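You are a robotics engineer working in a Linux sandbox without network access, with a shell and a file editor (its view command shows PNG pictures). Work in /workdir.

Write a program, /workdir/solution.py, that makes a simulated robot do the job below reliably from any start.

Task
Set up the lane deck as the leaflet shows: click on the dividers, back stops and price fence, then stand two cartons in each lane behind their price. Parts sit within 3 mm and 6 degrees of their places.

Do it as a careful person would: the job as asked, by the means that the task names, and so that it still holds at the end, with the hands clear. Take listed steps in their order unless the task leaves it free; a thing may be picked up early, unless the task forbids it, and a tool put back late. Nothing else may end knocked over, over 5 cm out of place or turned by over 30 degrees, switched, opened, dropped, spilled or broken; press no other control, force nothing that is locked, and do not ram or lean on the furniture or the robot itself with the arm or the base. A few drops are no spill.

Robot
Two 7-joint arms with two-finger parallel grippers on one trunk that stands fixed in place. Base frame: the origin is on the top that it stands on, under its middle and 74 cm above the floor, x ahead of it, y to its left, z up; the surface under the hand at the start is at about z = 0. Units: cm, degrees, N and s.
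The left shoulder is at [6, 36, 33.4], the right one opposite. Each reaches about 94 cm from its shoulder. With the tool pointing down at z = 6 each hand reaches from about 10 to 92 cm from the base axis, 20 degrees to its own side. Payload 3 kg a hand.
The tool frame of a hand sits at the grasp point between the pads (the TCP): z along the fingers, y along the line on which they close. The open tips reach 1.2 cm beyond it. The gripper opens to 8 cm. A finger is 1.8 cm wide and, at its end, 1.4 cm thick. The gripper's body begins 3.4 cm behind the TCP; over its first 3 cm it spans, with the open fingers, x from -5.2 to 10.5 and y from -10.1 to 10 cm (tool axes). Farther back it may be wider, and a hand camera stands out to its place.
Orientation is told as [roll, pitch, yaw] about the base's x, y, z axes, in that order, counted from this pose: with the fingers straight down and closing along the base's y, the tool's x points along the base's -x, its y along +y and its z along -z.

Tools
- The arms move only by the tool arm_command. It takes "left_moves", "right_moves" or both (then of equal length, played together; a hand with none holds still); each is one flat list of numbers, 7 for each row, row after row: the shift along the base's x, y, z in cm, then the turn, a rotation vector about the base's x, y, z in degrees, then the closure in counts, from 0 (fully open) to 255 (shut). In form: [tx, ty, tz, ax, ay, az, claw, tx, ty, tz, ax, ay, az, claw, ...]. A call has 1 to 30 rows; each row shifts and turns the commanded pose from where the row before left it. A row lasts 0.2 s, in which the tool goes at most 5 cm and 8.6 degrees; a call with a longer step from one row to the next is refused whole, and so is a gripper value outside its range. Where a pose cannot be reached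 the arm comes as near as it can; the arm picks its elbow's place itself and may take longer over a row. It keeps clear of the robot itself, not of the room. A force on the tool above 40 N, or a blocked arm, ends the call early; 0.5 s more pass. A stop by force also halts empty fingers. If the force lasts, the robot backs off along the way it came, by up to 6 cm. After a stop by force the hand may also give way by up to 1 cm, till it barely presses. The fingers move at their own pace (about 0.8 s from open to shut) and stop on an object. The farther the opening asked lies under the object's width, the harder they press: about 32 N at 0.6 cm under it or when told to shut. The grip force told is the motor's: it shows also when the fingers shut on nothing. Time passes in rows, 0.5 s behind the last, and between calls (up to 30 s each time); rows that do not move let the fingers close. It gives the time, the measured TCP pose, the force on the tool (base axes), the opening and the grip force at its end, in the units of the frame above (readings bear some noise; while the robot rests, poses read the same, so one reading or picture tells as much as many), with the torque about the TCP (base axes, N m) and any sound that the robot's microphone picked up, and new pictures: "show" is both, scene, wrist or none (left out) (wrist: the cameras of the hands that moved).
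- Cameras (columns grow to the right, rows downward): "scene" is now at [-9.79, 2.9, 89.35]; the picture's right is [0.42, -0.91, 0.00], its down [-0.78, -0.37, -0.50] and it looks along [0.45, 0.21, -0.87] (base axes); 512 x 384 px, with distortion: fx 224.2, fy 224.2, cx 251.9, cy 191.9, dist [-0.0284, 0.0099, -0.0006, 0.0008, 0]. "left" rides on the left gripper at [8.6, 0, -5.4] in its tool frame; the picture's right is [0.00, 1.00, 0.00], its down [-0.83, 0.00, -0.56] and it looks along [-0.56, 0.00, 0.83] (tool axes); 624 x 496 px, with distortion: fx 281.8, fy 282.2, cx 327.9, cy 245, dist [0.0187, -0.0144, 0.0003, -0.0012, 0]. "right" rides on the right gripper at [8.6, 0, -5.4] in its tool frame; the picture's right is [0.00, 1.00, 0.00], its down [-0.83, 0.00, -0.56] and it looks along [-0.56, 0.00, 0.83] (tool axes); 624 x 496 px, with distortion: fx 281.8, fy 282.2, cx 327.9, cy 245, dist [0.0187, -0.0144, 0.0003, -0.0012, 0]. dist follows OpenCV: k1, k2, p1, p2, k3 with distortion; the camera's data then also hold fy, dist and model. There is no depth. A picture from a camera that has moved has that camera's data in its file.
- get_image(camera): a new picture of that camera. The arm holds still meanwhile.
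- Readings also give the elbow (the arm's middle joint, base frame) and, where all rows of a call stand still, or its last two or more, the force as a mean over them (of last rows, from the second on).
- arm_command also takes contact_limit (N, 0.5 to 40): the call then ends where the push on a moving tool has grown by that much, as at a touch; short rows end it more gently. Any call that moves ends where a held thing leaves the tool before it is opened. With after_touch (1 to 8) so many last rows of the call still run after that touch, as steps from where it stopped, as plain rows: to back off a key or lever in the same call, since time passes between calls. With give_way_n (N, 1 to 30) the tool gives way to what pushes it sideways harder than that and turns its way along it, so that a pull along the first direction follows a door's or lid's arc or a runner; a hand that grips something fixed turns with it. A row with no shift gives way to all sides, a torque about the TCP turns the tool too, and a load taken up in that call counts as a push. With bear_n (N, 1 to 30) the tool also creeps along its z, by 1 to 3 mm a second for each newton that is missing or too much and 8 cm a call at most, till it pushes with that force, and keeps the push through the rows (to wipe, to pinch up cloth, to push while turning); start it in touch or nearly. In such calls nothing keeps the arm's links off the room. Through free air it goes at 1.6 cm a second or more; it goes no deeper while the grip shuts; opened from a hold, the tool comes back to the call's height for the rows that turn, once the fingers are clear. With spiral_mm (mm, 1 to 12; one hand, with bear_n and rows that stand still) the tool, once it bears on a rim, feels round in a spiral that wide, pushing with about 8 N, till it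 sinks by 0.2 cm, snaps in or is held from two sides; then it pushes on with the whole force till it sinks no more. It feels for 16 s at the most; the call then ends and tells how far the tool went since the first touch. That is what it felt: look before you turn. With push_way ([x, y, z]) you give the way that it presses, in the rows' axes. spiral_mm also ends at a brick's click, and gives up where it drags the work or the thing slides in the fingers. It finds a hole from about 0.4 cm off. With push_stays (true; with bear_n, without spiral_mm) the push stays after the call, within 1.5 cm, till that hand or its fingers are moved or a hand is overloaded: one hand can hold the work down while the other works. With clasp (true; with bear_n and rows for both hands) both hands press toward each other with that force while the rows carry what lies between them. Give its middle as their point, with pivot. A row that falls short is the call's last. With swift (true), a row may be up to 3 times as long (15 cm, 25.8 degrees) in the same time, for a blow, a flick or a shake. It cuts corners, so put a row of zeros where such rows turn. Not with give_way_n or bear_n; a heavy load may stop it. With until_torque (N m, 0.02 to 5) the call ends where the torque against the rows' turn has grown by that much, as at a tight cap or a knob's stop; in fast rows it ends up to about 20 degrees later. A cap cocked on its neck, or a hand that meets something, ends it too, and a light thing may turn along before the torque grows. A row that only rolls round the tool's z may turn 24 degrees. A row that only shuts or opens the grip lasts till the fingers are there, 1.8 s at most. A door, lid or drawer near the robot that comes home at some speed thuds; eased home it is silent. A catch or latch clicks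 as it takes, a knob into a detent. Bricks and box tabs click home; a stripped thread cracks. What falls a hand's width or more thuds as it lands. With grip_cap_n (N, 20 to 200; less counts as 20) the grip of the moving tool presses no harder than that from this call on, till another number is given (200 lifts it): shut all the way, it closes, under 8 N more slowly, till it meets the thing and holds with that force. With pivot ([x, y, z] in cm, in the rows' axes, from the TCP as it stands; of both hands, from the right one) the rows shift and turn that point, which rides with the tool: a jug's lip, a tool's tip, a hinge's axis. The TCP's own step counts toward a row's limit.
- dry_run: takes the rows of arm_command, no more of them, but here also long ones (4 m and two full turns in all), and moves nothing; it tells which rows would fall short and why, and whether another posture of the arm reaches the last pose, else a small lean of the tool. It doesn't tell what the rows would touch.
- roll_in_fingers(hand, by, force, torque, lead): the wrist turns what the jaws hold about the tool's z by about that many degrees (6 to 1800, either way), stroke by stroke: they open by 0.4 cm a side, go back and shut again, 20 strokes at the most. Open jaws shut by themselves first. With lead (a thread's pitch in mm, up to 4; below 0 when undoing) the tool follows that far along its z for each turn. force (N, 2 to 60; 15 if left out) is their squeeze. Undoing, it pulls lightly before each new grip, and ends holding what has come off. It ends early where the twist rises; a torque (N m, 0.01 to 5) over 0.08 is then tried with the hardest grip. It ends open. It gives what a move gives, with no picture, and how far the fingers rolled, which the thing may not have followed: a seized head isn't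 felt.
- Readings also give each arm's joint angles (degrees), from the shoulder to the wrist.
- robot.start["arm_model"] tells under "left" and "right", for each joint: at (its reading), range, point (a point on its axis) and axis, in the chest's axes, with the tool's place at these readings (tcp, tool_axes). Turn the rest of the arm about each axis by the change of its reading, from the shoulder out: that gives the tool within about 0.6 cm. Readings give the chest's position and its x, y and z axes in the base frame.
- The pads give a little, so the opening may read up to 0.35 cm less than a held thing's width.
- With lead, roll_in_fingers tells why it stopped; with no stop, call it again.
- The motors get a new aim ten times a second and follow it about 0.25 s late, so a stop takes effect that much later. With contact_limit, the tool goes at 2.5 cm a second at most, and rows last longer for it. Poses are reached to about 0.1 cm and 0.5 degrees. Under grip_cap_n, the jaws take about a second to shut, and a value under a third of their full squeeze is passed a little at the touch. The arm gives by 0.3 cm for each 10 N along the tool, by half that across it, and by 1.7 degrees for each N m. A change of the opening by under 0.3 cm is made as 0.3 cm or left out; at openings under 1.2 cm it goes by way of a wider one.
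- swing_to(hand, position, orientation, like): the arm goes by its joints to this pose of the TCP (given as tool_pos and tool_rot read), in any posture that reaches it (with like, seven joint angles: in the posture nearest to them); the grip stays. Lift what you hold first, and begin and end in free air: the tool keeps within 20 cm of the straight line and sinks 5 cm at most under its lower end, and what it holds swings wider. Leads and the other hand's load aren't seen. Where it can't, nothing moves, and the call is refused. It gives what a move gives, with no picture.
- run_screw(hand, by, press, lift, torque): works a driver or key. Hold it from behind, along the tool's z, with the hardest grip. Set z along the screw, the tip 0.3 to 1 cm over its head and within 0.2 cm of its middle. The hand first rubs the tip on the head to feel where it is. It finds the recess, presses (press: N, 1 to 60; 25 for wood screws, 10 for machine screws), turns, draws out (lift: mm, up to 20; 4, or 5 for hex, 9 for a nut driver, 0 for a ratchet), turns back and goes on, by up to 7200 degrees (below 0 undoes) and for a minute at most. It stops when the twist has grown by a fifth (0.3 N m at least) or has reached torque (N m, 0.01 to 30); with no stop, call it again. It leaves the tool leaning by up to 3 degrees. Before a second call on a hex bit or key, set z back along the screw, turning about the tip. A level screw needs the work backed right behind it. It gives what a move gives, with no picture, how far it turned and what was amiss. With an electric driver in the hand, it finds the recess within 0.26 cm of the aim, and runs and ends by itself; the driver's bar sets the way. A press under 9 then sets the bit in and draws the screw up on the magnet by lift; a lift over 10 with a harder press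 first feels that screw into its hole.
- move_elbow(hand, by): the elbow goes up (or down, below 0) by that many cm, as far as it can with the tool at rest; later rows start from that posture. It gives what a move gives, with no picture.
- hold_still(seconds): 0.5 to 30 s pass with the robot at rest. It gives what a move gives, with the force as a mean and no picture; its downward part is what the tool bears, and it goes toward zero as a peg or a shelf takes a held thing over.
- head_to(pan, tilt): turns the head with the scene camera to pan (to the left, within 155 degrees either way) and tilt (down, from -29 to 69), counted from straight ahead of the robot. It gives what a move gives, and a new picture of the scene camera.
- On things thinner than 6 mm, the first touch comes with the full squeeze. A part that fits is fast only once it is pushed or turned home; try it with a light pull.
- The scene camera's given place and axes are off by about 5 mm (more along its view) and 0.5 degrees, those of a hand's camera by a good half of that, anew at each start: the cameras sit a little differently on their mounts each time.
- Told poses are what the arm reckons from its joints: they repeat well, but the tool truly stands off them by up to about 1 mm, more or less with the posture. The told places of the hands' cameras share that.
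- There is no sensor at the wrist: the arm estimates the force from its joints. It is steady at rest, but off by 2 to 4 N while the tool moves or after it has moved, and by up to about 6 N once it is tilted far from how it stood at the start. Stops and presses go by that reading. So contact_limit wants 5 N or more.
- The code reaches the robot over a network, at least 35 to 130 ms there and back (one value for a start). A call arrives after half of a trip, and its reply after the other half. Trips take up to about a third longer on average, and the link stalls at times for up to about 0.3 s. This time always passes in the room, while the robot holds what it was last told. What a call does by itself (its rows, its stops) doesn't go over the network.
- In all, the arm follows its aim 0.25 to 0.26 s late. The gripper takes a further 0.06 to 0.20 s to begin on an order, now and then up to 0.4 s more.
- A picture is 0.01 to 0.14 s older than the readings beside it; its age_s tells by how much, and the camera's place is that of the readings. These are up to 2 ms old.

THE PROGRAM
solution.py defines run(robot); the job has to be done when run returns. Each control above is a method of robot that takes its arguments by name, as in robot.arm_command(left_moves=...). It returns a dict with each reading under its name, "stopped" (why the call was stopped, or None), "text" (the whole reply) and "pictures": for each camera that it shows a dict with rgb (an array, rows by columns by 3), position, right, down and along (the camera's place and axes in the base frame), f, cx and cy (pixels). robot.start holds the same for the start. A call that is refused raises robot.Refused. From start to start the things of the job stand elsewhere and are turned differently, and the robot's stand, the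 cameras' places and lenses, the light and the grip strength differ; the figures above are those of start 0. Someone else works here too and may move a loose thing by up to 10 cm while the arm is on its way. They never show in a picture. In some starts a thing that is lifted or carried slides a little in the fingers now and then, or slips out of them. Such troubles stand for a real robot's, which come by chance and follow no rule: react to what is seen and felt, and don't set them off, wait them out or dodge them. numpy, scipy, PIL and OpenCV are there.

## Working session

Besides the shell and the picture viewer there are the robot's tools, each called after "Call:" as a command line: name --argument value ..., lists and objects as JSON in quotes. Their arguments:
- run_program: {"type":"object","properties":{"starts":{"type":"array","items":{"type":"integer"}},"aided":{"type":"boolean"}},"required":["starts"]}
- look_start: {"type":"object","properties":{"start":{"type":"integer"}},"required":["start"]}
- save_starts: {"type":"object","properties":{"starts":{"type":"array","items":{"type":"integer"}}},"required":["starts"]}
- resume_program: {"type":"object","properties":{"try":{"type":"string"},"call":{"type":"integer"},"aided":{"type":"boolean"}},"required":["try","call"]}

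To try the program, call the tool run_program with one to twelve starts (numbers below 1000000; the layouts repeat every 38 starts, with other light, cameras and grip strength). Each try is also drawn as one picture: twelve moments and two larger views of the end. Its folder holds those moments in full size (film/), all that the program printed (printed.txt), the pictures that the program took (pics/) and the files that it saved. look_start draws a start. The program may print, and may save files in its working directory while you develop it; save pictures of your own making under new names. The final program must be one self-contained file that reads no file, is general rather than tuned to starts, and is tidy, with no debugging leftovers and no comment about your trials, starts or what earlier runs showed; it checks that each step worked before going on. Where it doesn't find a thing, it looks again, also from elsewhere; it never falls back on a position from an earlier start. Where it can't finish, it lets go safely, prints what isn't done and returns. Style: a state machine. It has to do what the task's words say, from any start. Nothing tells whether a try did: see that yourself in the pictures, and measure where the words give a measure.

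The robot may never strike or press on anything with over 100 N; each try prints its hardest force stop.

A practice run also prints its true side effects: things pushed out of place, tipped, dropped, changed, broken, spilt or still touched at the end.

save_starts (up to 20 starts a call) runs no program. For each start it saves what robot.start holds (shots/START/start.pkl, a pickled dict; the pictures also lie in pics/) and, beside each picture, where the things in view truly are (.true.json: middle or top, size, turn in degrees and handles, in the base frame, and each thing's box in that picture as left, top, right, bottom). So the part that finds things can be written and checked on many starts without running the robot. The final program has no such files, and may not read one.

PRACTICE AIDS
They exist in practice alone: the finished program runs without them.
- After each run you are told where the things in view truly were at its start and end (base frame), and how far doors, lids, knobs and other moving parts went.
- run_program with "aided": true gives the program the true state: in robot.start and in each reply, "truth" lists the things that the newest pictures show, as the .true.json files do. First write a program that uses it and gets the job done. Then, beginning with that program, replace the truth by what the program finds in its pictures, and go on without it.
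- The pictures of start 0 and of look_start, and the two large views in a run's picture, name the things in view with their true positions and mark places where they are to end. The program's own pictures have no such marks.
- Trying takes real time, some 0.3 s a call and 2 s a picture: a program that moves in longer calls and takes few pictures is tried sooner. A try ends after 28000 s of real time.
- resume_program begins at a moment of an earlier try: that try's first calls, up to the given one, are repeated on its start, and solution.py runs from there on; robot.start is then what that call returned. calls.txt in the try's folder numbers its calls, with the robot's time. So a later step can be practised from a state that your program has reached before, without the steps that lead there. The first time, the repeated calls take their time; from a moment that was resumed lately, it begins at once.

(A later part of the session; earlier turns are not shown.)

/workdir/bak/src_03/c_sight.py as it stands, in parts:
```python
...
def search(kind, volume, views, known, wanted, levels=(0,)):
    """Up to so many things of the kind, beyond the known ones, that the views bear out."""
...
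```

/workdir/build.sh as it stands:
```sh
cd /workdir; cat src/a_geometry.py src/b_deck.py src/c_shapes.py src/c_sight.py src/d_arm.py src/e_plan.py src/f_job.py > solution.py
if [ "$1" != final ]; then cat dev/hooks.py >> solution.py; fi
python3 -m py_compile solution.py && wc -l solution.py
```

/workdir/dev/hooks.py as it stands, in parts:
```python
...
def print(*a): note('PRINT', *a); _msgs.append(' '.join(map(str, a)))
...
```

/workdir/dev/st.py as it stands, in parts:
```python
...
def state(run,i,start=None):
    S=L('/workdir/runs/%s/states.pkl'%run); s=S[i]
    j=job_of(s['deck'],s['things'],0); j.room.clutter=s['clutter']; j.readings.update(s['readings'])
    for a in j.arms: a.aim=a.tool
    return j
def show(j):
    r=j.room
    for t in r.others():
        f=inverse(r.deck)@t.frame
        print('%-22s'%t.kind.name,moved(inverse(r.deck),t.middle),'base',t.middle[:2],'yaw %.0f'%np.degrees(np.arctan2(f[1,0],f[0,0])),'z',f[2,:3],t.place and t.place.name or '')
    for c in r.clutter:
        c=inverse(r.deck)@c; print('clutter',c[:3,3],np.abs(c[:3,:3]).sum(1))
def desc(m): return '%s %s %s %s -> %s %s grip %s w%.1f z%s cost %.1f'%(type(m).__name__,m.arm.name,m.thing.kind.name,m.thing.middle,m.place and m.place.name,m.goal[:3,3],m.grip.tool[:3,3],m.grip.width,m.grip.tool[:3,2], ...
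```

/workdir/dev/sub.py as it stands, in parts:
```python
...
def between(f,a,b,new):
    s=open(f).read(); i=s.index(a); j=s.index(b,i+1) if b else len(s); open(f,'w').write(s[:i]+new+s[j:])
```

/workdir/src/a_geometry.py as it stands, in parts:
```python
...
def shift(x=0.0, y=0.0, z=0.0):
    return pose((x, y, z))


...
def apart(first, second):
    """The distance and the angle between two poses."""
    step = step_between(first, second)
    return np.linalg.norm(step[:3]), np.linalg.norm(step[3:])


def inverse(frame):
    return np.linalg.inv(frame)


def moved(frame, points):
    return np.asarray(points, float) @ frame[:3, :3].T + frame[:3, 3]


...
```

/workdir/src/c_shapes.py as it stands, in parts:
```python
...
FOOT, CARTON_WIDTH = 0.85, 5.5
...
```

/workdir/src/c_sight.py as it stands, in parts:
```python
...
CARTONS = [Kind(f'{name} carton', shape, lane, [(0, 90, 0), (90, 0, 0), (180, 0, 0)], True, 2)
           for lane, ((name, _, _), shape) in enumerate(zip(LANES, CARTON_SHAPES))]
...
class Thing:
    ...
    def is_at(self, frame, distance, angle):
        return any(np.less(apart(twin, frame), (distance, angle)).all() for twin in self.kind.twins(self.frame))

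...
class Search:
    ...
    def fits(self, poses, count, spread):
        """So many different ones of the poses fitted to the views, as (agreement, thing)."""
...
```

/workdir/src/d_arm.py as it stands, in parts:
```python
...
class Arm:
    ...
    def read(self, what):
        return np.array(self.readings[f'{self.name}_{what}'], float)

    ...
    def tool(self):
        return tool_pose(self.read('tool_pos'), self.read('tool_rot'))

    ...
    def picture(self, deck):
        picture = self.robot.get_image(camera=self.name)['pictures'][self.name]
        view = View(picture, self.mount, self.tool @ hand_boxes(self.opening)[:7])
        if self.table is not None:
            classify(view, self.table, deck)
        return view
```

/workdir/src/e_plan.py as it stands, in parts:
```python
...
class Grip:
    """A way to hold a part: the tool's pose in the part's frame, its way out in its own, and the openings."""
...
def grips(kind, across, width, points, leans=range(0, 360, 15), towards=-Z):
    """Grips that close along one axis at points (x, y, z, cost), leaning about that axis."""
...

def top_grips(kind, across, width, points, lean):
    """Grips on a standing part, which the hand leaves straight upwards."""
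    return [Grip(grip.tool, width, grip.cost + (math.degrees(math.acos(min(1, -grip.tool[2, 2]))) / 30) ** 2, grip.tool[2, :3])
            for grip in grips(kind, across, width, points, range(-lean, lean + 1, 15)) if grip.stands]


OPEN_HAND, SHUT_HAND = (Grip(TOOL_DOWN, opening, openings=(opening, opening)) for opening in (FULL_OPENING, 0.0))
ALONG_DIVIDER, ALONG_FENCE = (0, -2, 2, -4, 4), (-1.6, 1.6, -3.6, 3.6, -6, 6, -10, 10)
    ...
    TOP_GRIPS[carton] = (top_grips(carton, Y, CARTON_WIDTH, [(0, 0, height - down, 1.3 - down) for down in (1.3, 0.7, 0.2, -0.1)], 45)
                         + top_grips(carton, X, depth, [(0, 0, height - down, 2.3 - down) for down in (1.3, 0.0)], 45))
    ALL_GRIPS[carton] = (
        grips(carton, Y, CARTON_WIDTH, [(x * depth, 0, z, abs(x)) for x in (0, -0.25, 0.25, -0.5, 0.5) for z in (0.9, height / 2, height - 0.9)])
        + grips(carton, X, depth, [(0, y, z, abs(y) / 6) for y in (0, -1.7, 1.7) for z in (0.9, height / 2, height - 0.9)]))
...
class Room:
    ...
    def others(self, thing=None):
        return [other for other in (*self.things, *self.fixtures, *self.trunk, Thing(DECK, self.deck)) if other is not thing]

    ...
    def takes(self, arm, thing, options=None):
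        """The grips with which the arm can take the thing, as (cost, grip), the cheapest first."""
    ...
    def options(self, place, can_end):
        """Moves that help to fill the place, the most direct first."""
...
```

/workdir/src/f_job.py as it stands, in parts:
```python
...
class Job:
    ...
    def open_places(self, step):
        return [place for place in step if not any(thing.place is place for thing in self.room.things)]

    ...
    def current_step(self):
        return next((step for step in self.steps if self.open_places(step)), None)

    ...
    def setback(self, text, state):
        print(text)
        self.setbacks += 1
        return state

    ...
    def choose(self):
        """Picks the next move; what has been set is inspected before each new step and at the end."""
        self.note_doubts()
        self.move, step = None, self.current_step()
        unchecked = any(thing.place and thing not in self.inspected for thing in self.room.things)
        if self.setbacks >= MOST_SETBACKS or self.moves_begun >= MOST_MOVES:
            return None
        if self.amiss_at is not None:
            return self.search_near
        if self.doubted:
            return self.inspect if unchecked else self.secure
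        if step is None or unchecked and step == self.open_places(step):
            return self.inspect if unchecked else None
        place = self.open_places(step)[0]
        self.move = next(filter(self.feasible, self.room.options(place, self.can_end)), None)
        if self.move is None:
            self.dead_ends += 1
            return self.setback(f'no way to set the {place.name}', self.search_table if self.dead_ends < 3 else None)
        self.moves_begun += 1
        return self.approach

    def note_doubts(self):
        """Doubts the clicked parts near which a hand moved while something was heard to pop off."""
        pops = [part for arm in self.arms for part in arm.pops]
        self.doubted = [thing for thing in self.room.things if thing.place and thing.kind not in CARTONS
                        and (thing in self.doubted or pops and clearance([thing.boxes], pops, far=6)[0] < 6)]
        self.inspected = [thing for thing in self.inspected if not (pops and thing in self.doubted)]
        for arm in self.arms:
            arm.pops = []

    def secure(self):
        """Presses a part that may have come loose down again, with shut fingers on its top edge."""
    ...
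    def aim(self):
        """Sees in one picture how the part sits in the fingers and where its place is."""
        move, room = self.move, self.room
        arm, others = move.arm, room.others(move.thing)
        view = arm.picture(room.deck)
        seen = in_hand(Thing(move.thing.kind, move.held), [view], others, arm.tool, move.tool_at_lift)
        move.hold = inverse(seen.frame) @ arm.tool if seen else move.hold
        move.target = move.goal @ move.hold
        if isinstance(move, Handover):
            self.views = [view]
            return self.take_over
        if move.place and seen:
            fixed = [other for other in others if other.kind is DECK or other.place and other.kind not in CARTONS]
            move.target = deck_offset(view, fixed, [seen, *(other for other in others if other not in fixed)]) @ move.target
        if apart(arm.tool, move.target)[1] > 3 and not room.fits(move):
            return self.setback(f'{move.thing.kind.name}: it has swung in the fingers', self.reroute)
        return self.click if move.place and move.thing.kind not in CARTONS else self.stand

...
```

Call:
run_program --starts '[9,19,20,21,23,26]' --aided true

```text
start 9: the program ran to its end; ended at 976 s after 621 calls; force stops 0; side effects: none; picture: runs/029_start9/film.png
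truly, at the start (base frame, cm): rose soap carton middle [47.0, 14.7, 4.3], turned -91.0 degrees; rose soap carton middle [39.6, -5.2, 4.3], turned 22.0 degrees; air freshener carton middle [20.7, 6.4, 3.9], turned -74.0 degrees; air freshener carton middle [15.1, -4.6, 3.9], turned -80.0 degrees; flush block carton middle [46.2, 5.6, 3.5], turned -113.0 degrees; flush block carton middle [39.5, 6.5, 3.5], turned -89.0 degrees; moth ball carton middle [32.1, 7.5, 3.7], turned -101.0 degrees; moth ball carton middle [33.0, 0.9, 3.7], turned 1.0 degrees; lane divider middle [26.2, 70.9, 2.0], turned -91.0 degrees; lane divider middle [28.4, 66.4, 2.0], turned -94.0 degrees; lane divider middle [31.0, 62.3, 2.0], turned -93.0 degrees; lane divider middle [29.7, 57.1, 2.0], turned -87.0 degrees; lane divider middle [30.3, 52.3, 2.0], turned -93.0 degrees; back stop middle [40.4, 64.4, 2.8], turned -93.0 degrees; back stop middle [42.1, 56.8, 2.8], turned -107.0 degrees; back stop middle [62.5, 59.9, 2.8], turned -68.0 degrees
truly, at the end (base frame, cm): rose soap carton middle [31.3, 42.6, 5.7], turned -90.0 degrees; rose soap carton middle [28.2, 42.5, 5.7], turned 91.0 degrees; air freshener carton middle [31.9, 34.8, 5.3], turned -90.0 degrees; air freshener carton middle [28.5, 34.9, 5.3], turned -90.0 degrees; flush block carton middle [28.5, 27.1, 4.9], turned -91.0 degrees; flush block carton middle [32.5, 27.2, 4.9], turned -90.0 degrees; moth ball carton middle [28.3, 19.5, 5.1], turned -90.0 degrees; moth ball carton middle [31.5, 19.5, 5.1], turned 90.0 degrees; lane divider middle [33.4, 31.0, 3.4], turned -90.0 degrees; lane divider middle [33.4, 46.4, 3.4], turned -90.0 degrees; lane divider middle [33.4, 38.7, 3.4], turned -90.0 degrees; lane divider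 middle [33.4, 15.6, 3.4], turned -90.0 degrees; lane divider middle [33.4, 23.3, 3.4], turned -90.0 degrees; back stop middle [35.9, 27.2, 4.2], turned -90.0 degrees; back stop middle [34.7, 19.5, 4.2], turned -90.0 degrees; back stop middle [35.1, 34.9, 4.2], turned -90.0 degrees
back stop: it slipped from the fingers | back stop: it was laid down | moth ball carton: it slipped from the fingers | the lane deck is set up cpu 181

start 19: the program ran to its end; ended at 676 s after 427 calls; force stops 0; side effects: none; picture: runs/029_start19/film.png
truly, at the start (base frame, cm): rose soap carton middle [43.8, -12.5, 4.3], turned -82.0 degrees; rose soap carton middle [41.5, -22.5, 4.3], turned -132.0 degrees; air freshener carton middle [13.9, -4.0, 3.9], turned -106.0 degrees; air freshener carton middle [26.2, -21.7, 3.9], turned -66.0 degrees; flush block carton middle [52.3, -11.3, 3.5], turned -116.0 degrees; flush block carton middle [53.5, -26.3, 3.5], turned -62.0 degrees; moth ball carton middle [34.8, -12.2, 3.7], turned -74.0 degrees; moth ball carton middle [32.5, -23.4, 3.7], turned -99.0 degrees; lane divider middle [25.6, 52.9, 2.0], turned -63.0 degrees; lane divider middle [31.1, 46.5, 2.0], turned -87.0 degrees; lane divider middle [29.7, 42.0, 2.0], turned -93.0 degrees; lane divider middle [33.3, 37.2, 2.0], turned -81.0 degrees; lane divider middle [25.8, 32.4, 2.0], turned -84.0 degrees; back stop middle [43.0, 50.8, 2.8], turned -96.0 degrees; back stop middle [45.0, 28.1, 2.8], turned -104.0 degrees; back stop middle [62.7, 42.8, 2.8], turned -87.0 degrees
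truly, at the end (base frame, cm): rose soap carton middle [31.3, 22.6, 5.7], turned -90.0 degrees; rose soap carton middle [28.4, 22.6, 5.7], turned -90.0 degrees; air freshener carton middle [28.5, 14.8, 5.3], turned -90.0 degrees; air freshener carton middle [32.1, 14.8, 5.3], turned -90.0 degrees; flush block carton middle [32.6, 7.2, 4.9], turned -90.0 degrees; flush block carton middle [28.6, 7.2, 4.9], turned -90.0 degrees; moth ball carton middle [31.6, -0.5, 5.1], turned -90.0 degrees; moth ball carton middle [28.3, -0.6, 5.1], turned -90.0 degrees; lane divider middle [33.4, 18.7, 3.4], turned -90.0 degrees; lane divider middle [33.4, 3.3, 3.4], turned -90.0 degrees; lane divider middle [33.4, 11.0, 3.4], turned -90.0 degrees; lane divider middle [33.4, -4.4, 3.4], turned -90.0 degrees; lane divider middle [33.4, 26.4, 3.4], turned -91.0 degrees; back stop middle [35.1, 14.9, 4.2], turned -90.0 degrees; back stop middle [34.7, -0.5, 4.2], turned -90.0 degrees; back stop middle [34.3, 22.6, 4.2], turned -90.0 degrees
back stop: it slipped from the fingers | the lane deck is set up cpu 118

start 20: the program ran to its end; ended at 741 s after 453 calls; force stops 0; side effects: none; picture: runs/029_start20/film.png
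truly, at the start (base frame, cm): rose soap carton middle [43.6, -24.1, 4.3], turned -62.0 degrees; rose soap carton middle [35.0, -34.6, 4.3], turned -173.0 degrees; air freshener carton middle [24.6, -23.4, 3.9], turned -112.0 degrees; air freshener carton middle [25.1, -35.8, 3.9], turned -79.0 degrees; flush block carton middle [51.2, -25.1, 3.5], turned -85.0 degrees; flush block carton middle [51.8, -36.1, 3.5], turned -50.0 degrees; moth ball carton middle [31.7, -24.5, 3.7], turned -96.0 degrees; moth ball carton middle [37.2, -28.5, 3.7], turned -89.0 degrees; lane divider middle [33.8, 43.8, 2.0], turned -80.0 degrees; lane divider middle [30.0, 37.8, 2.0], turned -94.0 degrees; lane divider middle [32.5, 32.2, 2.0], turned -100.0 degrees; lane divider middle [30.6, 26.9, 2.0], turned -89.0 degrees; lane divider middle [34.8, 23.2, 2.0], turned -87.0 degrees; back stop middle [45.7, 37.7, 2.8], turned -85.0 degrees; back stop middle [43.7, 31.7, 2.8], turned -89.0 degrees; back stop middle [53.5, 39.7, 2.8], turned -62.0 degrees
truly, at the end (base frame, cm): rose soap carton middle [31.3, 12.5, 5.7], turned -90.0 degrees; rose soap carton middle [28.2, 12.6, 5.7], turned 90.0 degrees; air freshener carton middle [31.9, 4.9, 5.3], turned -90.0 degrees; air freshener carton middle [28.5, 4.8, 5.3], turned -90.0 degrees; flush block carton middle [32.5, -2.8, 4.9], turned -90.0 degrees; flush block carton middle [28.7, -2.9, 4.9], turned -90.0 degrees; moth ball carton middle [31.6, -10.6, 5.1], turned -90.0 degrees; moth ball carton middle [28.3, -10.5, 5.1], turned -90.0 degrees; lane divider middle [33.4, 8.7, 3.4], turned -90.0 degrees; lane divider middle [33.4, 16.4, 3.4], turned -90.0 degrees; lane divider middle [33.4, -6.7, 3.4], turned -90.0 degrees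; lane divider middle [33.4, 1.0, 3.4], turned -90.0 degrees; lane divider middle [33.4, -14.4, 3.4], turned -90.0 degrees; back stop middle [35.9, -2.8, 4.2], turned -90.0 degrees; back stop middle [34.7, -10.5, 4.2], turned -90.0 degrees; back stop middle [35.1, 4.8, 4.2], turned -90.0 degrees
the lane deck is set up cpu 116

start 21: the program ran to its end; ended at 807 s after 503 calls; force stops 0; side effects: none; picture: runs/029_start21/film.png
truly, at the start (base frame, cm): rose soap carton middle [39.0, -14.4, 4.3], turned -103.0 degrees; rose soap carton middle [38.3, -27.4, 4.3], turned -101.0 degrees; air freshener carton middle [10.6, -6.8, 3.9], turned -90.0 degrees; air freshener carton middle [15.2, -22.8, 3.9], turned -115.0 degrees; flush block carton middle [47.7, -19.2, 3.5], turned -105.0 degrees; flush block carton middle [56.3, -16.7, 3.5], turned -122.0 degrees; moth ball carton middle [29.7, -21.7, 3.7], turned -102.0 degrees; moth ball carton middle [29.6, -33.2, 3.7], turned -124.0 degrees; lane divider middle [25.2, 46.9, 2.0], turned -77.0 degrees; lane divider middle [24.2, 41.2, 2.0], turned -97.0 degrees; lane divider middle [26.5, 37.1, 2.0], turned -88.0 degrees; lane divider middle [27.0, 31.4, 2.0], turned -90.0 degrees; lane divider middle [26.5, 27.7, 2.0], turned -92.0 degrees; back stop middle [36.6, 44.1, 2.8], turned -70.0 degrees; back stop middle [37.5, 35.7, 2.8], turned -70.0 degrees; back stop middle [43.2, 39.9, 2.8], turned -84.0 degrees
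truly, at the end (base frame, cm): rose soap carton middle [26.2, 17.5, 5.7], turned -90.0 degrees; rose soap carton middle [23.2, 17.5, 5.7], turned -90.0 degrees; air freshener carton middle [26.8, 9.9, 5.3], turned -90.0 degrees; air freshener carton middle [23.4, 9.8, 5.3], turned 90.0 degrees; flush block carton middle [27.5, 2.2, 4.9], turned -91.0 degrees; flush block carton middle [23.7, 2.2, 4.9], turned -90.0 degrees; moth ball carton middle [26.6, -5.6, 5.1], turned -90.0 degrees; moth ball carton middle [23.3, -5.6, 5.1], turned -90.0 degrees; lane divider middle [28.4, -9.4, 3.4], turned 90.0 degrees; lane divider middle [28.4, 21.4, 3.4], turned -90.0 degrees; lane divider middle [28.4, 13.7, 3.4], turned -90.0 degrees; lane divider middle [28.4, 6.0, 3.4], turned -90.0 degrees; lane divider middle [28.4, -1.7, 3.4], turned -90.0 degrees; back stop middle [30.1, 9.8, 4.2], turned -90.0 degrees; back stop middle [29.7, -5.6, 4.2], turned -90.0 degrees; back stop middle [30.9, 2.2, 4.2], turned -90.0 degrees
price fence: it slipped from the fingers | flush block carton: it is not where it was seen | the lane deck is set up cpu 121

start 23: the program ran to its end; ended at 931 s after 623 calls; force stops 0; side effects: none; picture: runs/029_start23/film.png
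truly, at the start (base frame, cm): rose soap carton middle [44.2, -12.3, 4.3], turned -82.0 degrees; rose soap carton middle [40.6, -28.0, 4.3], turned -109.0 degrees; air freshener carton middle [19.9, -11.2, 3.9], turned -111.0 degrees; air freshener carton middle [18.8, -21.3, 3.9], turned -60.0 degrees; flush block carton middle [50.8, -10.8, 3.5], turned -90.0 degrees; flush block carton middle [49.9, -25.2, 3.5], turned -80.0 degrees; moth ball carton middle [34.2, -13.6, 3.7], turned -88.0 degrees; moth ball carton middle [32.3, -21.2, 3.7], turned -78.0 degrees; lane divider middle [24.1, 53.5, 2.0], turned -96.0 degrees; lane divider middle [31.2, 42.0, 2.0], turned -94.0 degrees; lane divider middle [31.1, 37.9, 2.0], turned -96.0 degrees; lane divider middle [31.1, 32.6, 2.0], turned -89.0 degrees; back stop middle [35.5, 50.6, 2.8], turned -65.0 degrees; back stop middle [42.2, 38.5, 2.8], turned -106.0 degrees; back stop middle [56.1, 39.3, 2.8], turned -102.0 degrees; back stop middle [51.0, 37.9, 2.8], turned -86.0 degrees
truly, at the end (base frame, cm): rose soap carton middle [31.3, 22.5, 5.7], turned -90.0 degrees; rose soap carton middle [28.3, 22.3, 5.7], turned -90.0 degrees; air freshener carton middle [31.9, 14.9, 5.3], turned -90.0 degrees; air freshener carton middle [28.5, 14.9, 5.3], turned -90.0 degrees; flush block carton middle [32.5, 7.2, 4.9], turned -91.0 degrees; flush block carton middle [28.5, 7.2, 4.9], turned -90.0 degrees; moth ball carton middle [31.7, -0.4, 5.1], turned -90.0 degrees; moth ball carton middle [28.5, -0.5, 5.1], turned -90.0 degrees; lane divider middle [33.4, 11.0, 3.4], turned -90.0 degrees; lane divider middle [33.4, 26.4, 3.4], turned -90.0 degrees; lane divider middle [33.4, 18.7, 3.4], turned -90.0 degrees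; lane divider middle [33.4, 3.3, 3.4], turned -90.0 degrees; lane divider middle [33.4, -4.4, 3.4], turned -90.0 degrees; back stop middle [35.1, 14.9, 4.2], turned -90.0 degrees; back stop middle [34.7, -0.5, 4.2], turned -90.0 degrees; back stop middle [35.9, 7.2, 4.2], turned -90.0 degrees
back stop: it slipped from the fingers | moth ball carton: it slipped from the fingers | the front rose soap carton is off its place | no way to set the front rose soap carton | no way to set the front rose soap carton | no way to set the front rose soap carton | not done: front rose soap carton cpu 152

start 26: the program ran to its end; ended at 696 s after 451 calls; force stops 0; side effects: none; picture: runs/029_start26/film.png
truly, at the start (base frame, cm): rose soap carton middle [39.9, -13.3, 4.3], turned -64.0 degrees; rose soap carton middle [42.0, -25.8, 4.3], turned -76.0 degrees; air freshener carton middle [18.1, -11.9, 3.9], turned -121.0 degrees; air freshener carton middle [23.8, -21.9, 3.9], turned -60.0 degrees; flush block carton middle [50.3, -16.3, 3.5], turned -129.0 degrees; flush block carton middle [53.2, -24.1, 3.5], turned -96.0 degrees; moth ball carton middle [32.8, -13.2, 3.7], turned -84.0 degrees; moth ball carton middle [32.3, -25.7, 3.7], turned -102.0 degrees; lane divider middle [39.5, 51.9, 2.0], turned -98.0 degrees; lane divider middle [27.0, 44.4, 2.0], turned -92.0 degrees; lane divider middle [23.7, 39.1, 2.0], turned -92.0 degrees; lane divider middle [30.0, 32.9, 2.0], turned -99.0 degrees; back stop middle [40.3, 45.3, 2.8], turned -91.0 degrees; back stop middle [45.2, 41.4, 2.8], turned -70.0 degrees; back stop middle [60.8, 41.7, 2.8], turned -83.0 degrees; back stop middle [54.2, 37.4, 2.8], turned -100.0 degrees
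truly, at the end (base frame, cm): rose soap carton middle [31.3, 22.5, 5.7], turned -90.0 degrees; rose soap carton middle [28.3, 22.6, 5.7], turned -90.0 degrees; air freshener carton middle [32.0, 14.8, 5.3], turned -89.0 degrees; air freshener carton middle [28.5, 14.8, 5.3], turned -90.0 degrees; flush block carton middle [28.6, 7.1, 4.9], turned -90.0 degrees; flush block carton middle [32.5, 7.1, 4.9], turned -90.0 degrees; moth ball carton middle [31.7, -0.6, 5.1], turned -90.0 degrees; moth ball carton middle [28.3, -0.6, 5.1], turned -90.0 degrees; lane divider middle [33.4, -4.4, 3.4], turned -90.0 degrees; lane divider middle [33.4, 18.7, 3.4], turned -90.0 degrees; lane divider middle [33.4, 11.0, 3.4], turned -90.0 degrees; lane divider middle [33.4, 26.4, 3.4], turned -90.0 degrees; lane divider middle [33.4, 3.3, 3.4], turned -90.0 degrees; back stop middle [35.9, 7.2, 4.2], turned -90.0 degrees; back stop middle [34.7, -0.5, 4.2], turned -90.0 degrees; back stop middle [35.1, 14.9, 4.2], turned -90.0 degrees
flush block carton: it is not where it was seen | the lane deck is set up cpu 123
```

```bash
cd /workdir && cp -r src bak/src_10; n=$(grep -n "PLAN.*front rose" runs/029_start23/notes.txt | head -1 | cut -d: -f1); sed -n "$n,+75p" runs/029_start23/notes.txt | cut -c1-210 | grep -v "agree update \(div\|back\)"; grep -n "PRINT\|PLAN" runs/029_start23/notes.txt | cut -c1-190 | tail -22
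```

```text
  PLAN Move right rose soap carton [ 40.67 -27.93   4.25] -> front rose soap carton [28.29 22.58  1.4 ] grip [0.  0.  8.6] 5.5 z [-0.26  0.   -0.97] cost 6.5 cpu 1.9
STATE approach 
  #464 arm_c right rows=30 t=729.4 [41.19, -30.15, 30.94] [-0.2, -14.5, 153.7] F [0.9, -2.0, -3.2] w 6.78 e 65.49 q [-3, -25, 8, 146, 11, 72, -154]
  #465 arm_c right rows=10 t=731.9 [40.63, -28.0, 13.54] [0.0, -15.1, 160.8] F [0.2, -0.3, -0.7] w 6.78 e 65.5 q [1, -4, 10, 155, 12, 42, -160]
  #466 picture 84 right
    TRUTH approach rose soap carton off(tool) [-0.05  0.09 -0.04] tilt 0 yaw -109.0 mine -109.2 
   agree approach rose soap carton [ 40.68 -27.8    4.25] 0.97 1.00 
  #467 arm_c right rows=2 t=733.4 [40.66, -27.77, 11.62] [0.0, -15.1, 161.3] F [2.1, 0.5, -0.4] w 6.78 e 65.02 q [1, 0, 10, 155, 12, 39, -160]
  #468 arm_c right rows=6 t=735.1 [40.68, -27.76, 8.61] [0.0, -15.1, 161.3] F [1.0, -0.1, -1.4] w 6.78 e 64.11 q [1, 5, 10, 155, 12, 34, -161]
STATE grip 
  #469 arm_c right rows=1 t=736.3 [40.68, -27.77, 8.62] [0.0, -15.1, 161.3] F [1.1, -0.2, -1.2] w 5.46 e 64.11 q [1, 5, 10, 155, 12, 34, -161]
STATE carry 
  #470 arm_c right rows=27 t=742.5 [28.39, 22.66, 19.81] [0.1, -15.3, 179.7] F [0.1, 0.4, -2.7] w 5.46 e 57.39 q [35, 30, 35, 103, -3, 58, -111]
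STATE aim 
  #471 picture 85 right
    TRUTH aim rose soap carton off(tool) [ 0.   -0.07 -0.06] tilt 0 yaw -90.0 mine -90.3 
  AIM rose soap carton slide [-0.03 -0.25 -0.04  0.08  0.05 -0.01] deck [ 0.03 -0.08  0.03 -0.01  0.03  0.19]
STATE stand 
  #472 arm_c right rows=1 t=743.7 [28.29, 22.29, 19.83] [0.1, -15.3, -179.8] F [1.6, 1.5, -4.9] w 5.46 e 57.61 q [34, 30, 35, 104, -3, 58, -112]
  #473 arm_c right rows=18 t=747.8 [28.26, 22.3, 11.18] [0.1, -15.3, -179.8] F [1.6, 0.1, -2.7] w 5.46 e 54.0 q [37, 38, 32, 105, -7, 49, -111]
  #474 arm_c right rows=5 t=749.7 [28.36, 22.28, 10.01] [0.0, -15.3, -179.8] F [2.0, 1.6, -1.6] w 5.46 e 53.51 q [37, 39, 32, 105, -8, 48, -111] STOPPED stopped in row 5 (right hand): the force on the tool chan
    TEXT right joints allow a turn about the tool's z of: [260.0, -120.0] | stopped in row 5 (right hand): the force on the tool changed by as much as was asked; the commanded pose now lies on the row's line, a
STATE release 
  #475 arm_c right rows=1 t=750.6 [28.36, 22.28, 10.01] [0.0, -15.3, -179.8] F [1.9, 1.3, -1.7] w 6.16 e 53.4 q [37, 39, 32, 105, -8, 48, -111]
  #476 arm_c right rows=4 t=752.0 [28.36, 22.32, 15.05] [0.0, -15.3, -179.8] F [1.5, 0.3, -2.8] w 6.16 e 55.7 q [35, 34, 34, 105, -6, 52, -111]
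STATE choose 26
STATE inspect 
  #478 arm_c right rows=25 t=757.7 [37.15, 20.09, 22.58] [0.0, 25.2, -0.1] F [-0.3, -0.1, -2.5] w 7.98 e 56.4 q [53, 31, 2, 90, 20, 75, 48]
  #479 picture 86 right
  #481 arm_c right rows=4 t=759.4 [29.31, 10.98, 23.04] [0.3, 4.9, -0.3] F [1.5, 2.3, -2.6] w 7.98 e 64.29 q [61, 4, 2, 129, 6, 49, 59]
  #482 picture 87 right
  #484 arm_c right rows=4 t=761.1 [37.03, 1.98, 22.55] [0.1, 25.1, 0.2] F [-1.4, 0.1, -0.9] w 7.98 e 63.49 q [49, 8, -5, 123, 19, 68, 34]
  #485 picture 88 right
   agree update rose soap carton [31.39 22.58  5.65] 0.76 2.22 at place
   agree update rose soap carton [28.29 22.58  5.65] 0.32 2.42 at place
PRINT the front rose soap carton is off its place
   agree update air freshener carton [31.98 14.88  5.3 ] 0.55 2.52 at place
   agree update air freshener carton [28.48 14.88  5.3 ] 0.61 2.89 at place
   agree update flush block carton [28.68  7.18  4.9 ] 0.67 2.90 at place
   agree update flush block carton [32.58  7.18  4.9 ] 0.79 2.52 at place
   agree update moth ball carton [31.67 -0.52  5.1 ] 0.70 2.40 at place
   agree update price fence [25.88 11.03  3.1 ] 0.90 1.80 at place
   agree update moth ball carton [28.37 -0.52  5.1 ] 0.61 2.64 at place
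STATE choose 27
  #490 arm_c right rows=30 t=772.4 [12.9, -86.34, 38.78] [0.1, 1.1, -67.8] F [2.2, -0.2, -1.4] w 7.98 e 62.2 q [-1, -30, -69, 118, -29, 77, 8]
  #491 arm_c right rows=1 t=773.1 [12.09, -90.05, 39.49] [0.2, 0.1, -69.8] F [3.1, 1.1, -4.1] w 7.98 e 62.5 q [6, -26, -79, 111, -26, 76, 5]
  #492 move_ right rows=0 t=774.3 [12.12, -90.03, 39.46] [0.1, 0.0, -70.2] F [0.6, -0.2, -3.1] w 7.98 e 65.0 q [-8, -10, -72, 112, -10, 71, -6]
  #493 swing right rows=0 t=777.2 [12.12, -90.02, 39.49] [0.0, -0.2, -70.0] F [0.5, 1.5, -2.3] w 7.98 e 65.4 q [-76, -3, -8, 113, 0, 70, -13]
PRINT no way to set the front rose soap carton
STATE search_table 
  #504 arm_c left rows=25 t=787.1 [41.31, 11.02, 30.9] [0.1, 9.8, -0.2] F [-0.1, -0.8, -1.5] w 7.95 e 62.2 q [-36, -32, 63, 134, 32, 75, 8]
  #505 move_ left rows=0 t=788.6 [41.33, 11.01, 30.86] [0.1, 9.8, -0.2] F [-0.5, -1.2, -0.9] w 7.95 e 65.6 q [-5, -17, 36, 135, 16, 68, 22]
  #506 picture 89 left
  #508 arm_c left rows=5 t=791.3 [45.26, 28.88, 30.88] [0.1, 9.8, -0.2] F [0.0, -0.1, -1.5] w 7.95 e 65.71 q [-13, -20, 21, 140, 9, 68, 2]
  #509 picture 90 left
  #511 arm_c left rows=6 t=793.4 [47.84, 51.12, 31.06] [-0.2, 14.7, -0.3] F [-0.4, 0.0, -2.4] w 7.95 e 65.79 q [-24, -8, 6, 129, -4, 73, -17]
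  #512 picture 91 left
  #514 arm_c left rows=4 t=795.2 [36.64, 56.95, 29.81] [-0.2, 29.6, -0.5] F [0.8, 0.2, -1.3] w 7.95 e 66.0 q [-28, -12, 1, 135, -13, 84, -23]
  #515 picture 92 left
  #517 arm_c left rows=5 t=797.2 [36.17, 40.99, 29.12] [0.3, 35.2, 0.1] F [-0.3, 1.5, -1.5] w 7.95 e 66.0 q [-21, -17, 14, 141, -2, 90, -9]
  #518 picture 93 left
  #520 arm_c left rows=4 t=799.7 [36.63, 27.14, 29.82] [0.3, 30.4, 0.2] F [-0.6, 0.5, -2.7] w 7.95 e 65.71 q [-11, -20, 22, 141, 11, 88, 4]
  #521 picture 94 left
  #523 arm_c left rows=20 t=804.5 [11.89, 90.01, 39.49] [-0.3, 0.4, 70.2] F [-0.2, -1.4, -1.1] w 7.95 e 65.29 q [-53, -3, -30, 112, -2, 71, -12]
  #524 swing left rows=0 t=806.0 [11.94, 90.03, 39.47] [-0.3, 0.4, 70.1] F [0.6, -1.4, -1.8] w 7.95 e 65.32 q [-68, -3, -15, 112, 0, 71, -13]
  #526 arm_c right rows=30 t=813.5 [40.15, 7.31, 31.17] [0.1, 9.7, -2.3] F [-0.6, 0.9, -3.6] w 7.98 e 62.21 q [-58, -22, 100, 113, 30, 73, 33]
  #527 arm_c right rows=1 t=815.0 [41.24, 11.07, 30.9] [0.0, 10.1, 0.0] F [0.6, 1.1, -1.4] w 7.98 e 60.0 q [-69, -28, 110, 104, 34, 77, 30]
274:PRINT back stop: it slipped from the fingers
304:  PLAN Move left back stop [56.26 39.21  2.8 ] -> back stop 3 [35.98  7.17  1.4 ] grip [-1.1  0.   5. ] 0.4 z [ 0.  0. -1.] cost 2.6 cpu 1.8
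331:  PLAN Move left back stop [35.74 50.41  2.8 ] -> back stop 2 [35.18 14.87  1.4 ] grip [-1.1  0.   5. ] 0.4 z [ 0.    0.26 -0.97] cost 3.5 cpu 1.1
357:  PLAN Handover left back stop [46.61 37.62  1.3 ] -> None [44.    0.73 11.3 ] grip [1.  0.  0.4] 4.2 z [-0.97  0.    0.26] cost 9.3 cpu 2.9
385:  PLAN Move right back stop [44.09  0.26 14.02] -> None [48.47 -0.99  0.  ] grip [-1.12  0.    5.85] 4.2 z [ 0. -0. -1.] cost 3.1 cpu 0.2
400:  PLAN Move right back stop [48.47 -0.99  2.8 ] -> back stop 1 [34.39 22.57  1.4 ] grip [-1.1  0.   5. ] 0.4 z [ 0.  0. -1.] cost 3.0 cpu 1.7
457:  PLAN Move right price fence [48.97 16.68  1.7 ] -> price fence [25.88 11.03  1.4 ] grip [-0.65 -1.6   2.9 ] 0.3 z [ 0.  0. -1.] cost 3.7 cpu 2.9
510:  PLAN Move right flush block carton [ 50.71 -10.72   3.5 ] -> rear flush block carton [32.58  7.18  1.4 ] grip [0.  0.  5.7] 5.5 z [ 0.  0. -1.] cost 2.3 cpu 3.1
538:  PLAN Move right moth ball carton [ 34.23 -13.57   3.7 ] -> rear moth ball carton [31.67 -0.52  1.4 ] grip [0.  0.  7.4] 3.0 z [ 0.  0. -1.] cost 3.7 cpu 1.5
568:  PLAN Move right air freshener carton [ 19.99 -11.18   3.9 ] -> rear air freshener carton [31.98 14.88  1.4 ] grip [0.  0.  7.8] 3.2 z [ 0.    0.26 -0.97] cost 5.8 cpu 2.0
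594:  PLAN Move right rose soap carton [ 44.26 -12.27   4.25] -> rear rose soap carton [31.39 22.58  1.4 ] grip [0.  0.  8.6] 5.5 z [-0.26  0.   -0.97] cost 4.9 cpu 3.5
648:  PLAN Move right flush block carton [ 49.93 -25.23   3.5 ] -> front flush block carton [28.68  7.18  1.4 ] grip [0.  0.  5.7] 5.5 z [ 0.  0. -1.] cost 3.5 cpu 1.7
675:  PLAN Move right moth ball carton [ 32.42 -21.2    3.7 ] -> front moth ball carton [28.37 -0.52  1.4 ] grip [0.  0.  7.5] 5.5 z [-0.26  0.   -0.97] cost 4.4 cpu 0.7
693:PRINT moth ball carton: it slipped from the fingers
725:  PLAN Move right moth ball carton [ 32.29 -21.05   3.7 ] -> front moth ball carton [28.37 -0.52  1.4 ] grip [0.  0.  7.5] 5.5 z [-0.26  0.   -0.97] cost 4.4 cpu 0.8
754:  PLAN Move left air freshener carton [ 18.99 -21.19   3.9 ] -> front air freshener carton [28.48 14.88  1.4 ] grip [0.  0.  7.9] 5.5 z [-0.26  0.   -0.97] cost 9.9 cpu 1.2
782:  PLAN Move right rose soap carton [ 40.67 -27.93   4.25] -> front rose soap carton [28.29 22.58  1.4 ] grip [0.  0.  8.6] 5.5 z [-0.26  0.   -0.97] cost 6.5 cpu 1.9
817:PRINT the front rose soap carton is off its place
839:PRINT no way to set the front rose soap carton
894:PRINT no way to set the front rose soap carton
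948:PRINT no way to set the front rose soap carton
949:PRINT not done: front rose soap carton
```

```bash
cd /workdir && cat src/c_shapes.py | sed -n 60,80p; grep -n "LANES\|CARTON_WIDTH\|LANE_Y\|LANE_FRONT\|DIVIDER_Y\|STOP_X\|FENCE_X\|FOOT =" src/b_deck.py src/c_shapes.py | head -20
```

```text
            slope = rays @ planes[:, :3].T + 1e-12
            cross = -(planes[:, :3] @ eye + planes[:, 3]) / slope
            enter, leave = np.where(slope < 0, cross, 0).max(-1), np.where(slope > 0, cross, np.inf).min(-1)
            nearest = np.where(enter < leave, np.minimum(nearest, enter), nearest)
        return nearest


def rounded_blade(half_length, top, radius):
    arc = [(half_length - radius + radius * math.cos(angle), top - radius + radius * math.sin(angle))
           for angle in np.radians([0, 30, 60, 90])]
    return [(side * x, z) for x, z in [(half_length, FOOT), *arc] for side in (1, -1)]


FOOT, CARTON_WIDTH = 0.85, 5.5
DIVIDER_SHAPE = Shape(block(-6.2, 6.2, 0.8, FOOT), prism(rounded_blade(6.0, 4.0, 0.8), 0.15))
STOP_SHAPE = Shape(block(-1.3, -0.9, 2.1, 5.6), block(-0.9, 1.3, 2.1, FOOT),
                   prism([(-0.9, FOOT), (1.1, FOOT), (-0.9, 3.5)], 0.175))
STOP_SHAPE.boxes[2] = shift(0.1, 0, 2.175) @ spin(y=-37) @ box(-0.5, 0, -0.175, 0.175, -1.66, 1.66)
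FENCE_SHAPE = Shape(block(-0.8, -0.5, 16.3, 3.4), block(-0.5, 0.8, 16.3, FOOT))
CARTON_SHAPES = [Shape(block(-depth / 2, depth / 2, CARTON_WIDTH / 2, height)) for _, depth, height in LANES]
src/b_deck.py:5:LANES = (('rose soap', 2.8, 8.5), ('air freshener', 3.2, 7.8), ('flush block', 3.6, 7.0), ('moth ball', 3.0, 7.4))
src/b_deck.py:6:LANE_WIDTH, LANE_FRONT, LANE_PLAY = 7.7, -6.8, 0.8
src/b_deck.py:7:LANE_Y = [LANE_WIDTH * (1.5 - lane) for lane in range(len(LANES))]
src/b_deck.py:8:DIVIDER_Y = [LANE_WIDTH * (2 - line_number) for line_number in range(len(LANES) + 1)]
src/b_deck.py:9:STOP_X = [LANE_FRONT + 2 * depth + LANE_PLAY + 1.3 for _, depth, _ in LANES]
src/b_deck.py:10:FENCE_X = -7.6
src/b_deck.py:13:STUDS = np.array([(FENCE_X, y, DECK_TOP) for y in (13, -13)]
src/b_deck.py:14:                 + [(x, y, DECK_TOP) for y in DIVIDER_Y for x in (-5, 5)]
src/b_deck.py:15:                 + [(x, y + side, DECK_TOP) for x, y in zip(STOP_X, LANE_Y) for side in (1.2, -1.2)])
src/c_shapes.py:73:FOOT, CARTON_WIDTH = 0.85, 5.5
src/c_shapes.py:79:CARTON_SHAPES = [Shape(block(-depth / 2, depth / 2, CARTON_WIDTH / 2, height)) for _, depth, height in LANES]
```

```bash
cd /workdir && cat > tmp/q29.py <<'E'
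import sys,glob,os,re,collections
from dev.logs import *
np.set_printoptions(suppress=True,linewidth=220,precision=2)
rows=[]
for d in sorted(glob.glob('/workdir/runs/0[23][0-9]_start*')):
    if not os.path.exists(d+'/log.pkl') or d<'/workdir/runs/023': continue
    Lg=L(d+'/log.pkl'); N=open(d+'/notes.txt').read().split('\n'); pic=None
    dk=Lg[-1]['deck']; true=np.array([round(dk[0,3]-.4)+.4,round(dk[1,3])])
    for i,l in enumerate(N):
        m=re.search(r'picture (\d+)',l)
        if m: pic=int(m.group(1))
        m=re.match(r'  AIM (.*carton) slide \[(.*?)\] deck \[(.*?)\]',l)
        if not m: continue
        e=Lg[pic]; goal=e['move'][2]
        if goal[2,3]<1: continue
        nxt=[x for x in N[i+1:i+12] if x.startswith('STATE')]
        if len(nxt)<2 or 'release' not in nxt[1]: continue
        sl=np.array(m.group(2).split(),float); do=np.array(m.group(3).split(),float)
        T=[o for x in Lg[pic+1:] for o in (x.get('truth') or []) if o['name']==m.group(1) and np.linalg.norm(np.array(o['centre'][:2])-goal[:2,3])<1]
        if not T: continue
        want=true+moved(inverse(dk),goal[:3,3])[:2]
        err=np.array(T[0]['centre'][:2])-want
        R=e['tool'][:3,:3]; s=(R@sl[:3])[:2]; closing=int(abs(R[1,1])>.7)
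        rows.append((os.path.basename(d),m.group(1)[:4],closing,*err,*s,*do[:2],*(goal[:2,3]-want),(T[0]['yaw']+180)%180-90,pic))
A=np.array([r[2:12] for r in rows],float); print(len(A))
for ax in(0,1):
  for along in (1,0):
    k=(A[:,0]==ax)==along; err,s,do=A[k,1+ax],A[k,3+ax],A[k,5+ax]
    f=lambda x:'%.3f±%.3f max %.2f'%(x.mean(),x.std(),np.abs(x).max())
    print('xy'[ax],'closing axis' if along else 'across',k.sum(),'| full',f(err),'| deck only',f(err+s),'| none',f(err+s-do),'| slide only',f(err-do),'| half',f(err+(s-do)/2),'| s',f(s),'do',f(do))
for r in rows:
    if max(abs(r[3]),abs(r[4]))>.16 or abs(r[11])>1: print(r[:3],np.array(r[3:12]),r[12])
E
python3 -m tmp.q29
```

```text
222
x closing axis 11 | full 0.045±0.078 max 0.20 | deck only 0.076±0.142 max 0.33 | none 0.074±0.109 max 0.27 | slide only 0.044±0.089 max 0.19 | half 0.060±0.075 max 0.19 | s 0.030±0.140 max 0.23 do 0.002±0.064 max 0.11
x across 211 | full 0.004±0.075 max 0.20 | deck only 0.004±0.089 max 0.31 | none 0.012±0.103 max 0.31 | slide only 0.011±0.089 max 0.26 | half 0.008±0.078 max 0.20 | s 0.001±0.068 max 0.27 do -0.008±0.057 max 0.16
y closing axis 211 | full 0.013±0.067 max 0.25 | deck only 0.006±0.113 max 0.34 | none 0.011±0.084 max 0.22 | slide only 0.018±0.089 max 0.24 | half 0.012±0.064 max 0.15 | s -0.007±0.107 max 0.31 do -0.005±0.066 max 0.19
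y across 11 | full -0.005±0.108 max 0.15 | deck only 0.030±0.109 max 0.20 | none 0.010±0.106 max 0.20 | slide only -0.024±0.112 max 0.24 | half 0.003±0.097 max 0.17 | s 0.034±0.061 max 0.15 do 0.019±0.077 max 0.16
('023_start18', 'rose', 1) [-0.2   0.15  0.18  0.04  0.02  0.03 -0.06  0.02  0.  ] 177
('023_start4', 'air ', 0) [ 0.2   0.15 -0.12 -0.04  0.01 -0.09 -0.   -0.08  0.  ] 62
('025_start18', 'moth', 1) [-0.2   0.05  0.05  0.04  0.05  0.01 -0.04  0.01  0.  ] 79
('025_start3', 'air ', 1) [-0.2  -0.05  0.07 -0.03  0.06 -0.   -0.08 -0.02  0.  ] 84
('026_start8', 'air ', 1) [-0.    0.25 -0.04 -0.27 -0.02  0.03 -0.05 -0.08  0.  ] 89
('026_start8', 'air ', 1) [ 0.2  -0.05 -0.16 -0.26 -0.06 -0.16 -0.05 -0.07  0.  ] 108
('028_start8', 'moth', 1) [ 0.    0.25  0.14 -0.25 -0.1   0.03 -0.07 -0.08  0.  ] 77
('029_start19', 'air ', 1) [ 0.2  -0.05 -0.06 -0.01  0.11  0.   -0.05  0.06  0.  ] 62
('029_start19', 'rose', 1) [ 0.2   0.05  0.    0.08  0.    0.02 -0.03  0.07  0.  ] 75
('029_start23', 'moth', 1) [ 0.2   0.05 -0.09  0.09  0.05  0.05  0.07  0.03  0.  ] 81
('029_start23', 'rose', 1) [ 0.1  -0.25 -0.02  0.25  0.03 -0.08  0.09  0.03  0.  ] 85
```

```bash
cd /workdir && cat > tmp/e7.py <<'E'
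from dev.sub import *
between(P,"def top_grips(","OPEN_HAND, SHUT_HAND",'''def top_grips(kind, across, width, points, lean, openings=None):
    """Grips on a standing part, which the hand leaves straight upwards."""
    return [Grip(grip.tool, width, grip.cost + (math.acos(min(1, -grip.tool[2, 2])) / math.radians(30)) ** 2, grip.tool[2, :3], openings)
            for grip in grips(kind, across, width, points, range(-lean, lean + 1, 15)) if grip.stands]


''')
sub(P,"""                         + top_grips(carton, X, depth, [(0, 0, height - down, 2.3 - down) for down in (1.3, 0.0)], 45))
""","""                         + top_grips(carton, X, depth, [(0, 0, height - down, 2.3 - down) for down in (1.3, 0.0)], 45)
                         + top_grips(carton, Y, CARTON_WIDTH, [(0, 0, height + 0.1, 6)], 30, (CARTON_WIDTH + 0.6,) * 2))
""")
sub(J,"""        arm, others = move.arm, room.others(move.thing)
        view = arm.picture(room.deck)
""","""        arm, others, unseen = move.arm, room.others(move.thing), move.goal @ move.hold
        view = arm.picture(room.deck)
""")
sub(J,"""        if apart(arm.tool, move.target)[1] > 3 and not room.fits(move):""","""        if move.thing.kind in CARTONS:
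            # A carton's edges are soft, so a small miss is as likely to lie in the picture as in the grip.
            miss = (unseen - move.target)[:2, 3]
            move.target = shift(*0.4 * miss * (np.abs(miss) < 0.42)) @ move.target
        if apart(arm.tool, move.target)[1] > 3 and not room.fits(move):""")
sub(J,"""        if self.move is None:
            self.dead_ends += 1
            return self.setback(f'no way to set the {place.name}', self.search_table if self.dead_ends < 3 else None)
        self.moves_begun += 1
        return self.approach
""","""        self.moves_begun += 1
        return self.approach if self.move else self.dead_end

    def dead_end(self):
        \"\"\"Looks round again when no move helps; a carton that is all but at its place is left there.\"\"\"
        place = self.open_places(self.current_step())[0]
        for thing in self.room.things:
            if thing.kind is place.kind and thing.kind in CARTONS and not thing.place and thing.is_at(place.frame, 0.6, 8):
                thing.place, place.frame = place, thing.frame
                return self.setback(f'the {place.name} may stand a little off, and there is no room to grip it', self.choose)
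        self.dead_ends += 1
        return self.setback(f'no way to set the {place.name}', self.search_table if self.dead_ends < 4 else None)
""")
sub(H," secure'"," secure dead_end'")
E
python3 -m tmp.e7; sh build.sh; cat > tmp/q26.py <<'E'
from dev.st import *
j=state('029_start23',27)
show(j)
pl=j.open_places(j.current_step())[0]; t0=time.time()
for m in itertools.islice(j.room.options(pl,lambda m:True),3): print(desc(m),m.grip.before)
print(time.time()-t0)
for t in j.room.things:
    if t.kind in CARTONS: print(t.kind.name,t.middle,[len(j.room.takes(a,t)) for a in j.arms])
E
python3 -m tmp.q26 | grep -v clutter
```

```text
2216 solution.py
rose soap carton       [-2.1  11.55  5.65] base [31.39 22.58] yaw -0 z [0. 0. 1.] rear rose soap carton
rose soap carton       [-5.   11.23  5.65] base [28.49 22.26] yaw 1 z [0. 0. 1.] 
air freshener carton   [-1.5   3.85  5.3 ] base [31.98 14.88] yaw 180 z [0. 0. 1.] rear air freshener carton
air freshener carton   [-5.    3.85  5.3 ] base [28.48 14.88] yaw -0 z [0. 0. 1.] front air freshener carton
flush block carton     [-4.8  -3.85  4.9 ] base [28.68  7.18] yaw 180 z [0. 0. 1.] front flush block carton
flush block carton     [-0.9  -3.85  4.9 ] base [32.58  7.18] yaw 180 z [0. 0. 1.] rear flush block carton
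moth ball carton       [ -1.8  -11.55   5.1 ] base [31.67 -0.52] yaw -0 z [0. 0. 1.] rear moth ball carton
back stop              [ 2.5  -3.85  4.2 ] base [35.98  7.17] yaw -0 z [0. 0. 1.] back stop 3
back stop              [  1.3  -11.55   4.2 ] base [34.77 -0.53] yaw -0 z [0. 0. 1.] back stop 4
back stop              [1.7  3.85 4.2 ] base [35.18 14.87] yaw -0 z [0. 0. 1.] back stop 2
price fence            [-7.6  0.   3.1] base [25.88 11.03] yaw -0 z [0. 0. 1.] price fence
divider                [  0.  -15.4   3.4] base [33.47 -4.38] yaw -0 z [0. 0. 1.] divider 5
divider                [-0.  15.4  3.4] base [33.49 26.42] yaw 180 z [0. 0. 1.] divider 1
divider                [0.  0.  3.4] base [33.48 11.02] yaw 180 z [0. 0. 1.] divider 3
divider                [ 0.  -7.7  3.4] base [33.48  3.32] yaw 180 z [0. 0. 1.] divider 4
divider                [-0.   7.7  3.4] base [33.49 18.72] yaw -0 z [0. 0. 1.] divider 2
back stop              [ 0.9  11.55  4.2 ] base [34.39 22.57] yaw -0 z [0. 0. 1.] back stop 1
moth ball carton       [ -5.1  -11.55   5.1 ] base [28.37 -0.52] yaw -0 z [0. 0. 1.] front moth ball carton
leaflet                [33.65  1.   13.25] base [67.13 12.  ] yaw -0 z [0. 0. 1.] 
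head's pole            [-33.47 -11.05  42.5 ] base [0. 0.] yaw 0 z [0. 0. 1.] 
arm's foot             [-31.34  24.97   7.  ] base [ 2.16 36.01] yaw 0 z [0. 0. 1.] 
arm's foot             [-31.27 -47.03   7.  ] base [  2.18 -35.99] yaw 0 z [0. 0. 1.] 
deck                   [-0.95  0.    0.7 ] base [32.53 11.03] yaw -0 z [0. 0. 1.] 
Move right rose soap carton [28.49 22.26  5.65] -> front rose soap carton [28.29 22.58  1.4 ] grip [0.  0.  8.6] w5.5 z[ 0.  0. -1.] cost 13.3 6.1
Move right rose soap carton [28.49 22.26  5.65] -> front rose soap carton [28.29 22.58  1.4 ] grip [0.  0.  8.6] w5.5 z[ 0.  0. -1.] cost 15.9 6.1
Move right rose soap carton [28.49 22.26  5.65] -> front rose soap carton [28.29 22.58  1.4 ] grip [0.  0.  8.6] w5.5 z[ 0.  0. -1.] cost 16.0 6.1
0.24654388427734375
rose soap carton [31.39 22.58  5.65] [2, 8]
rose soap carton [28.49 22.26  5.65] [0, 6]
air freshener carton [31.98 14.88  5.3 ] [0, 0]
air freshener carton [28.48 14.88  5.3 ] [0, 0]
flush block carton [28.68  7.18  4.9 ] [0, 0]
flush block carton [32.58  7.18  4.9 ] [0, 0]
moth ball carton [31.67 -0.52  5.1 ] [6, 6]
moth ball carton [28.37 -0.52  5.1 ] [6, 6]
```

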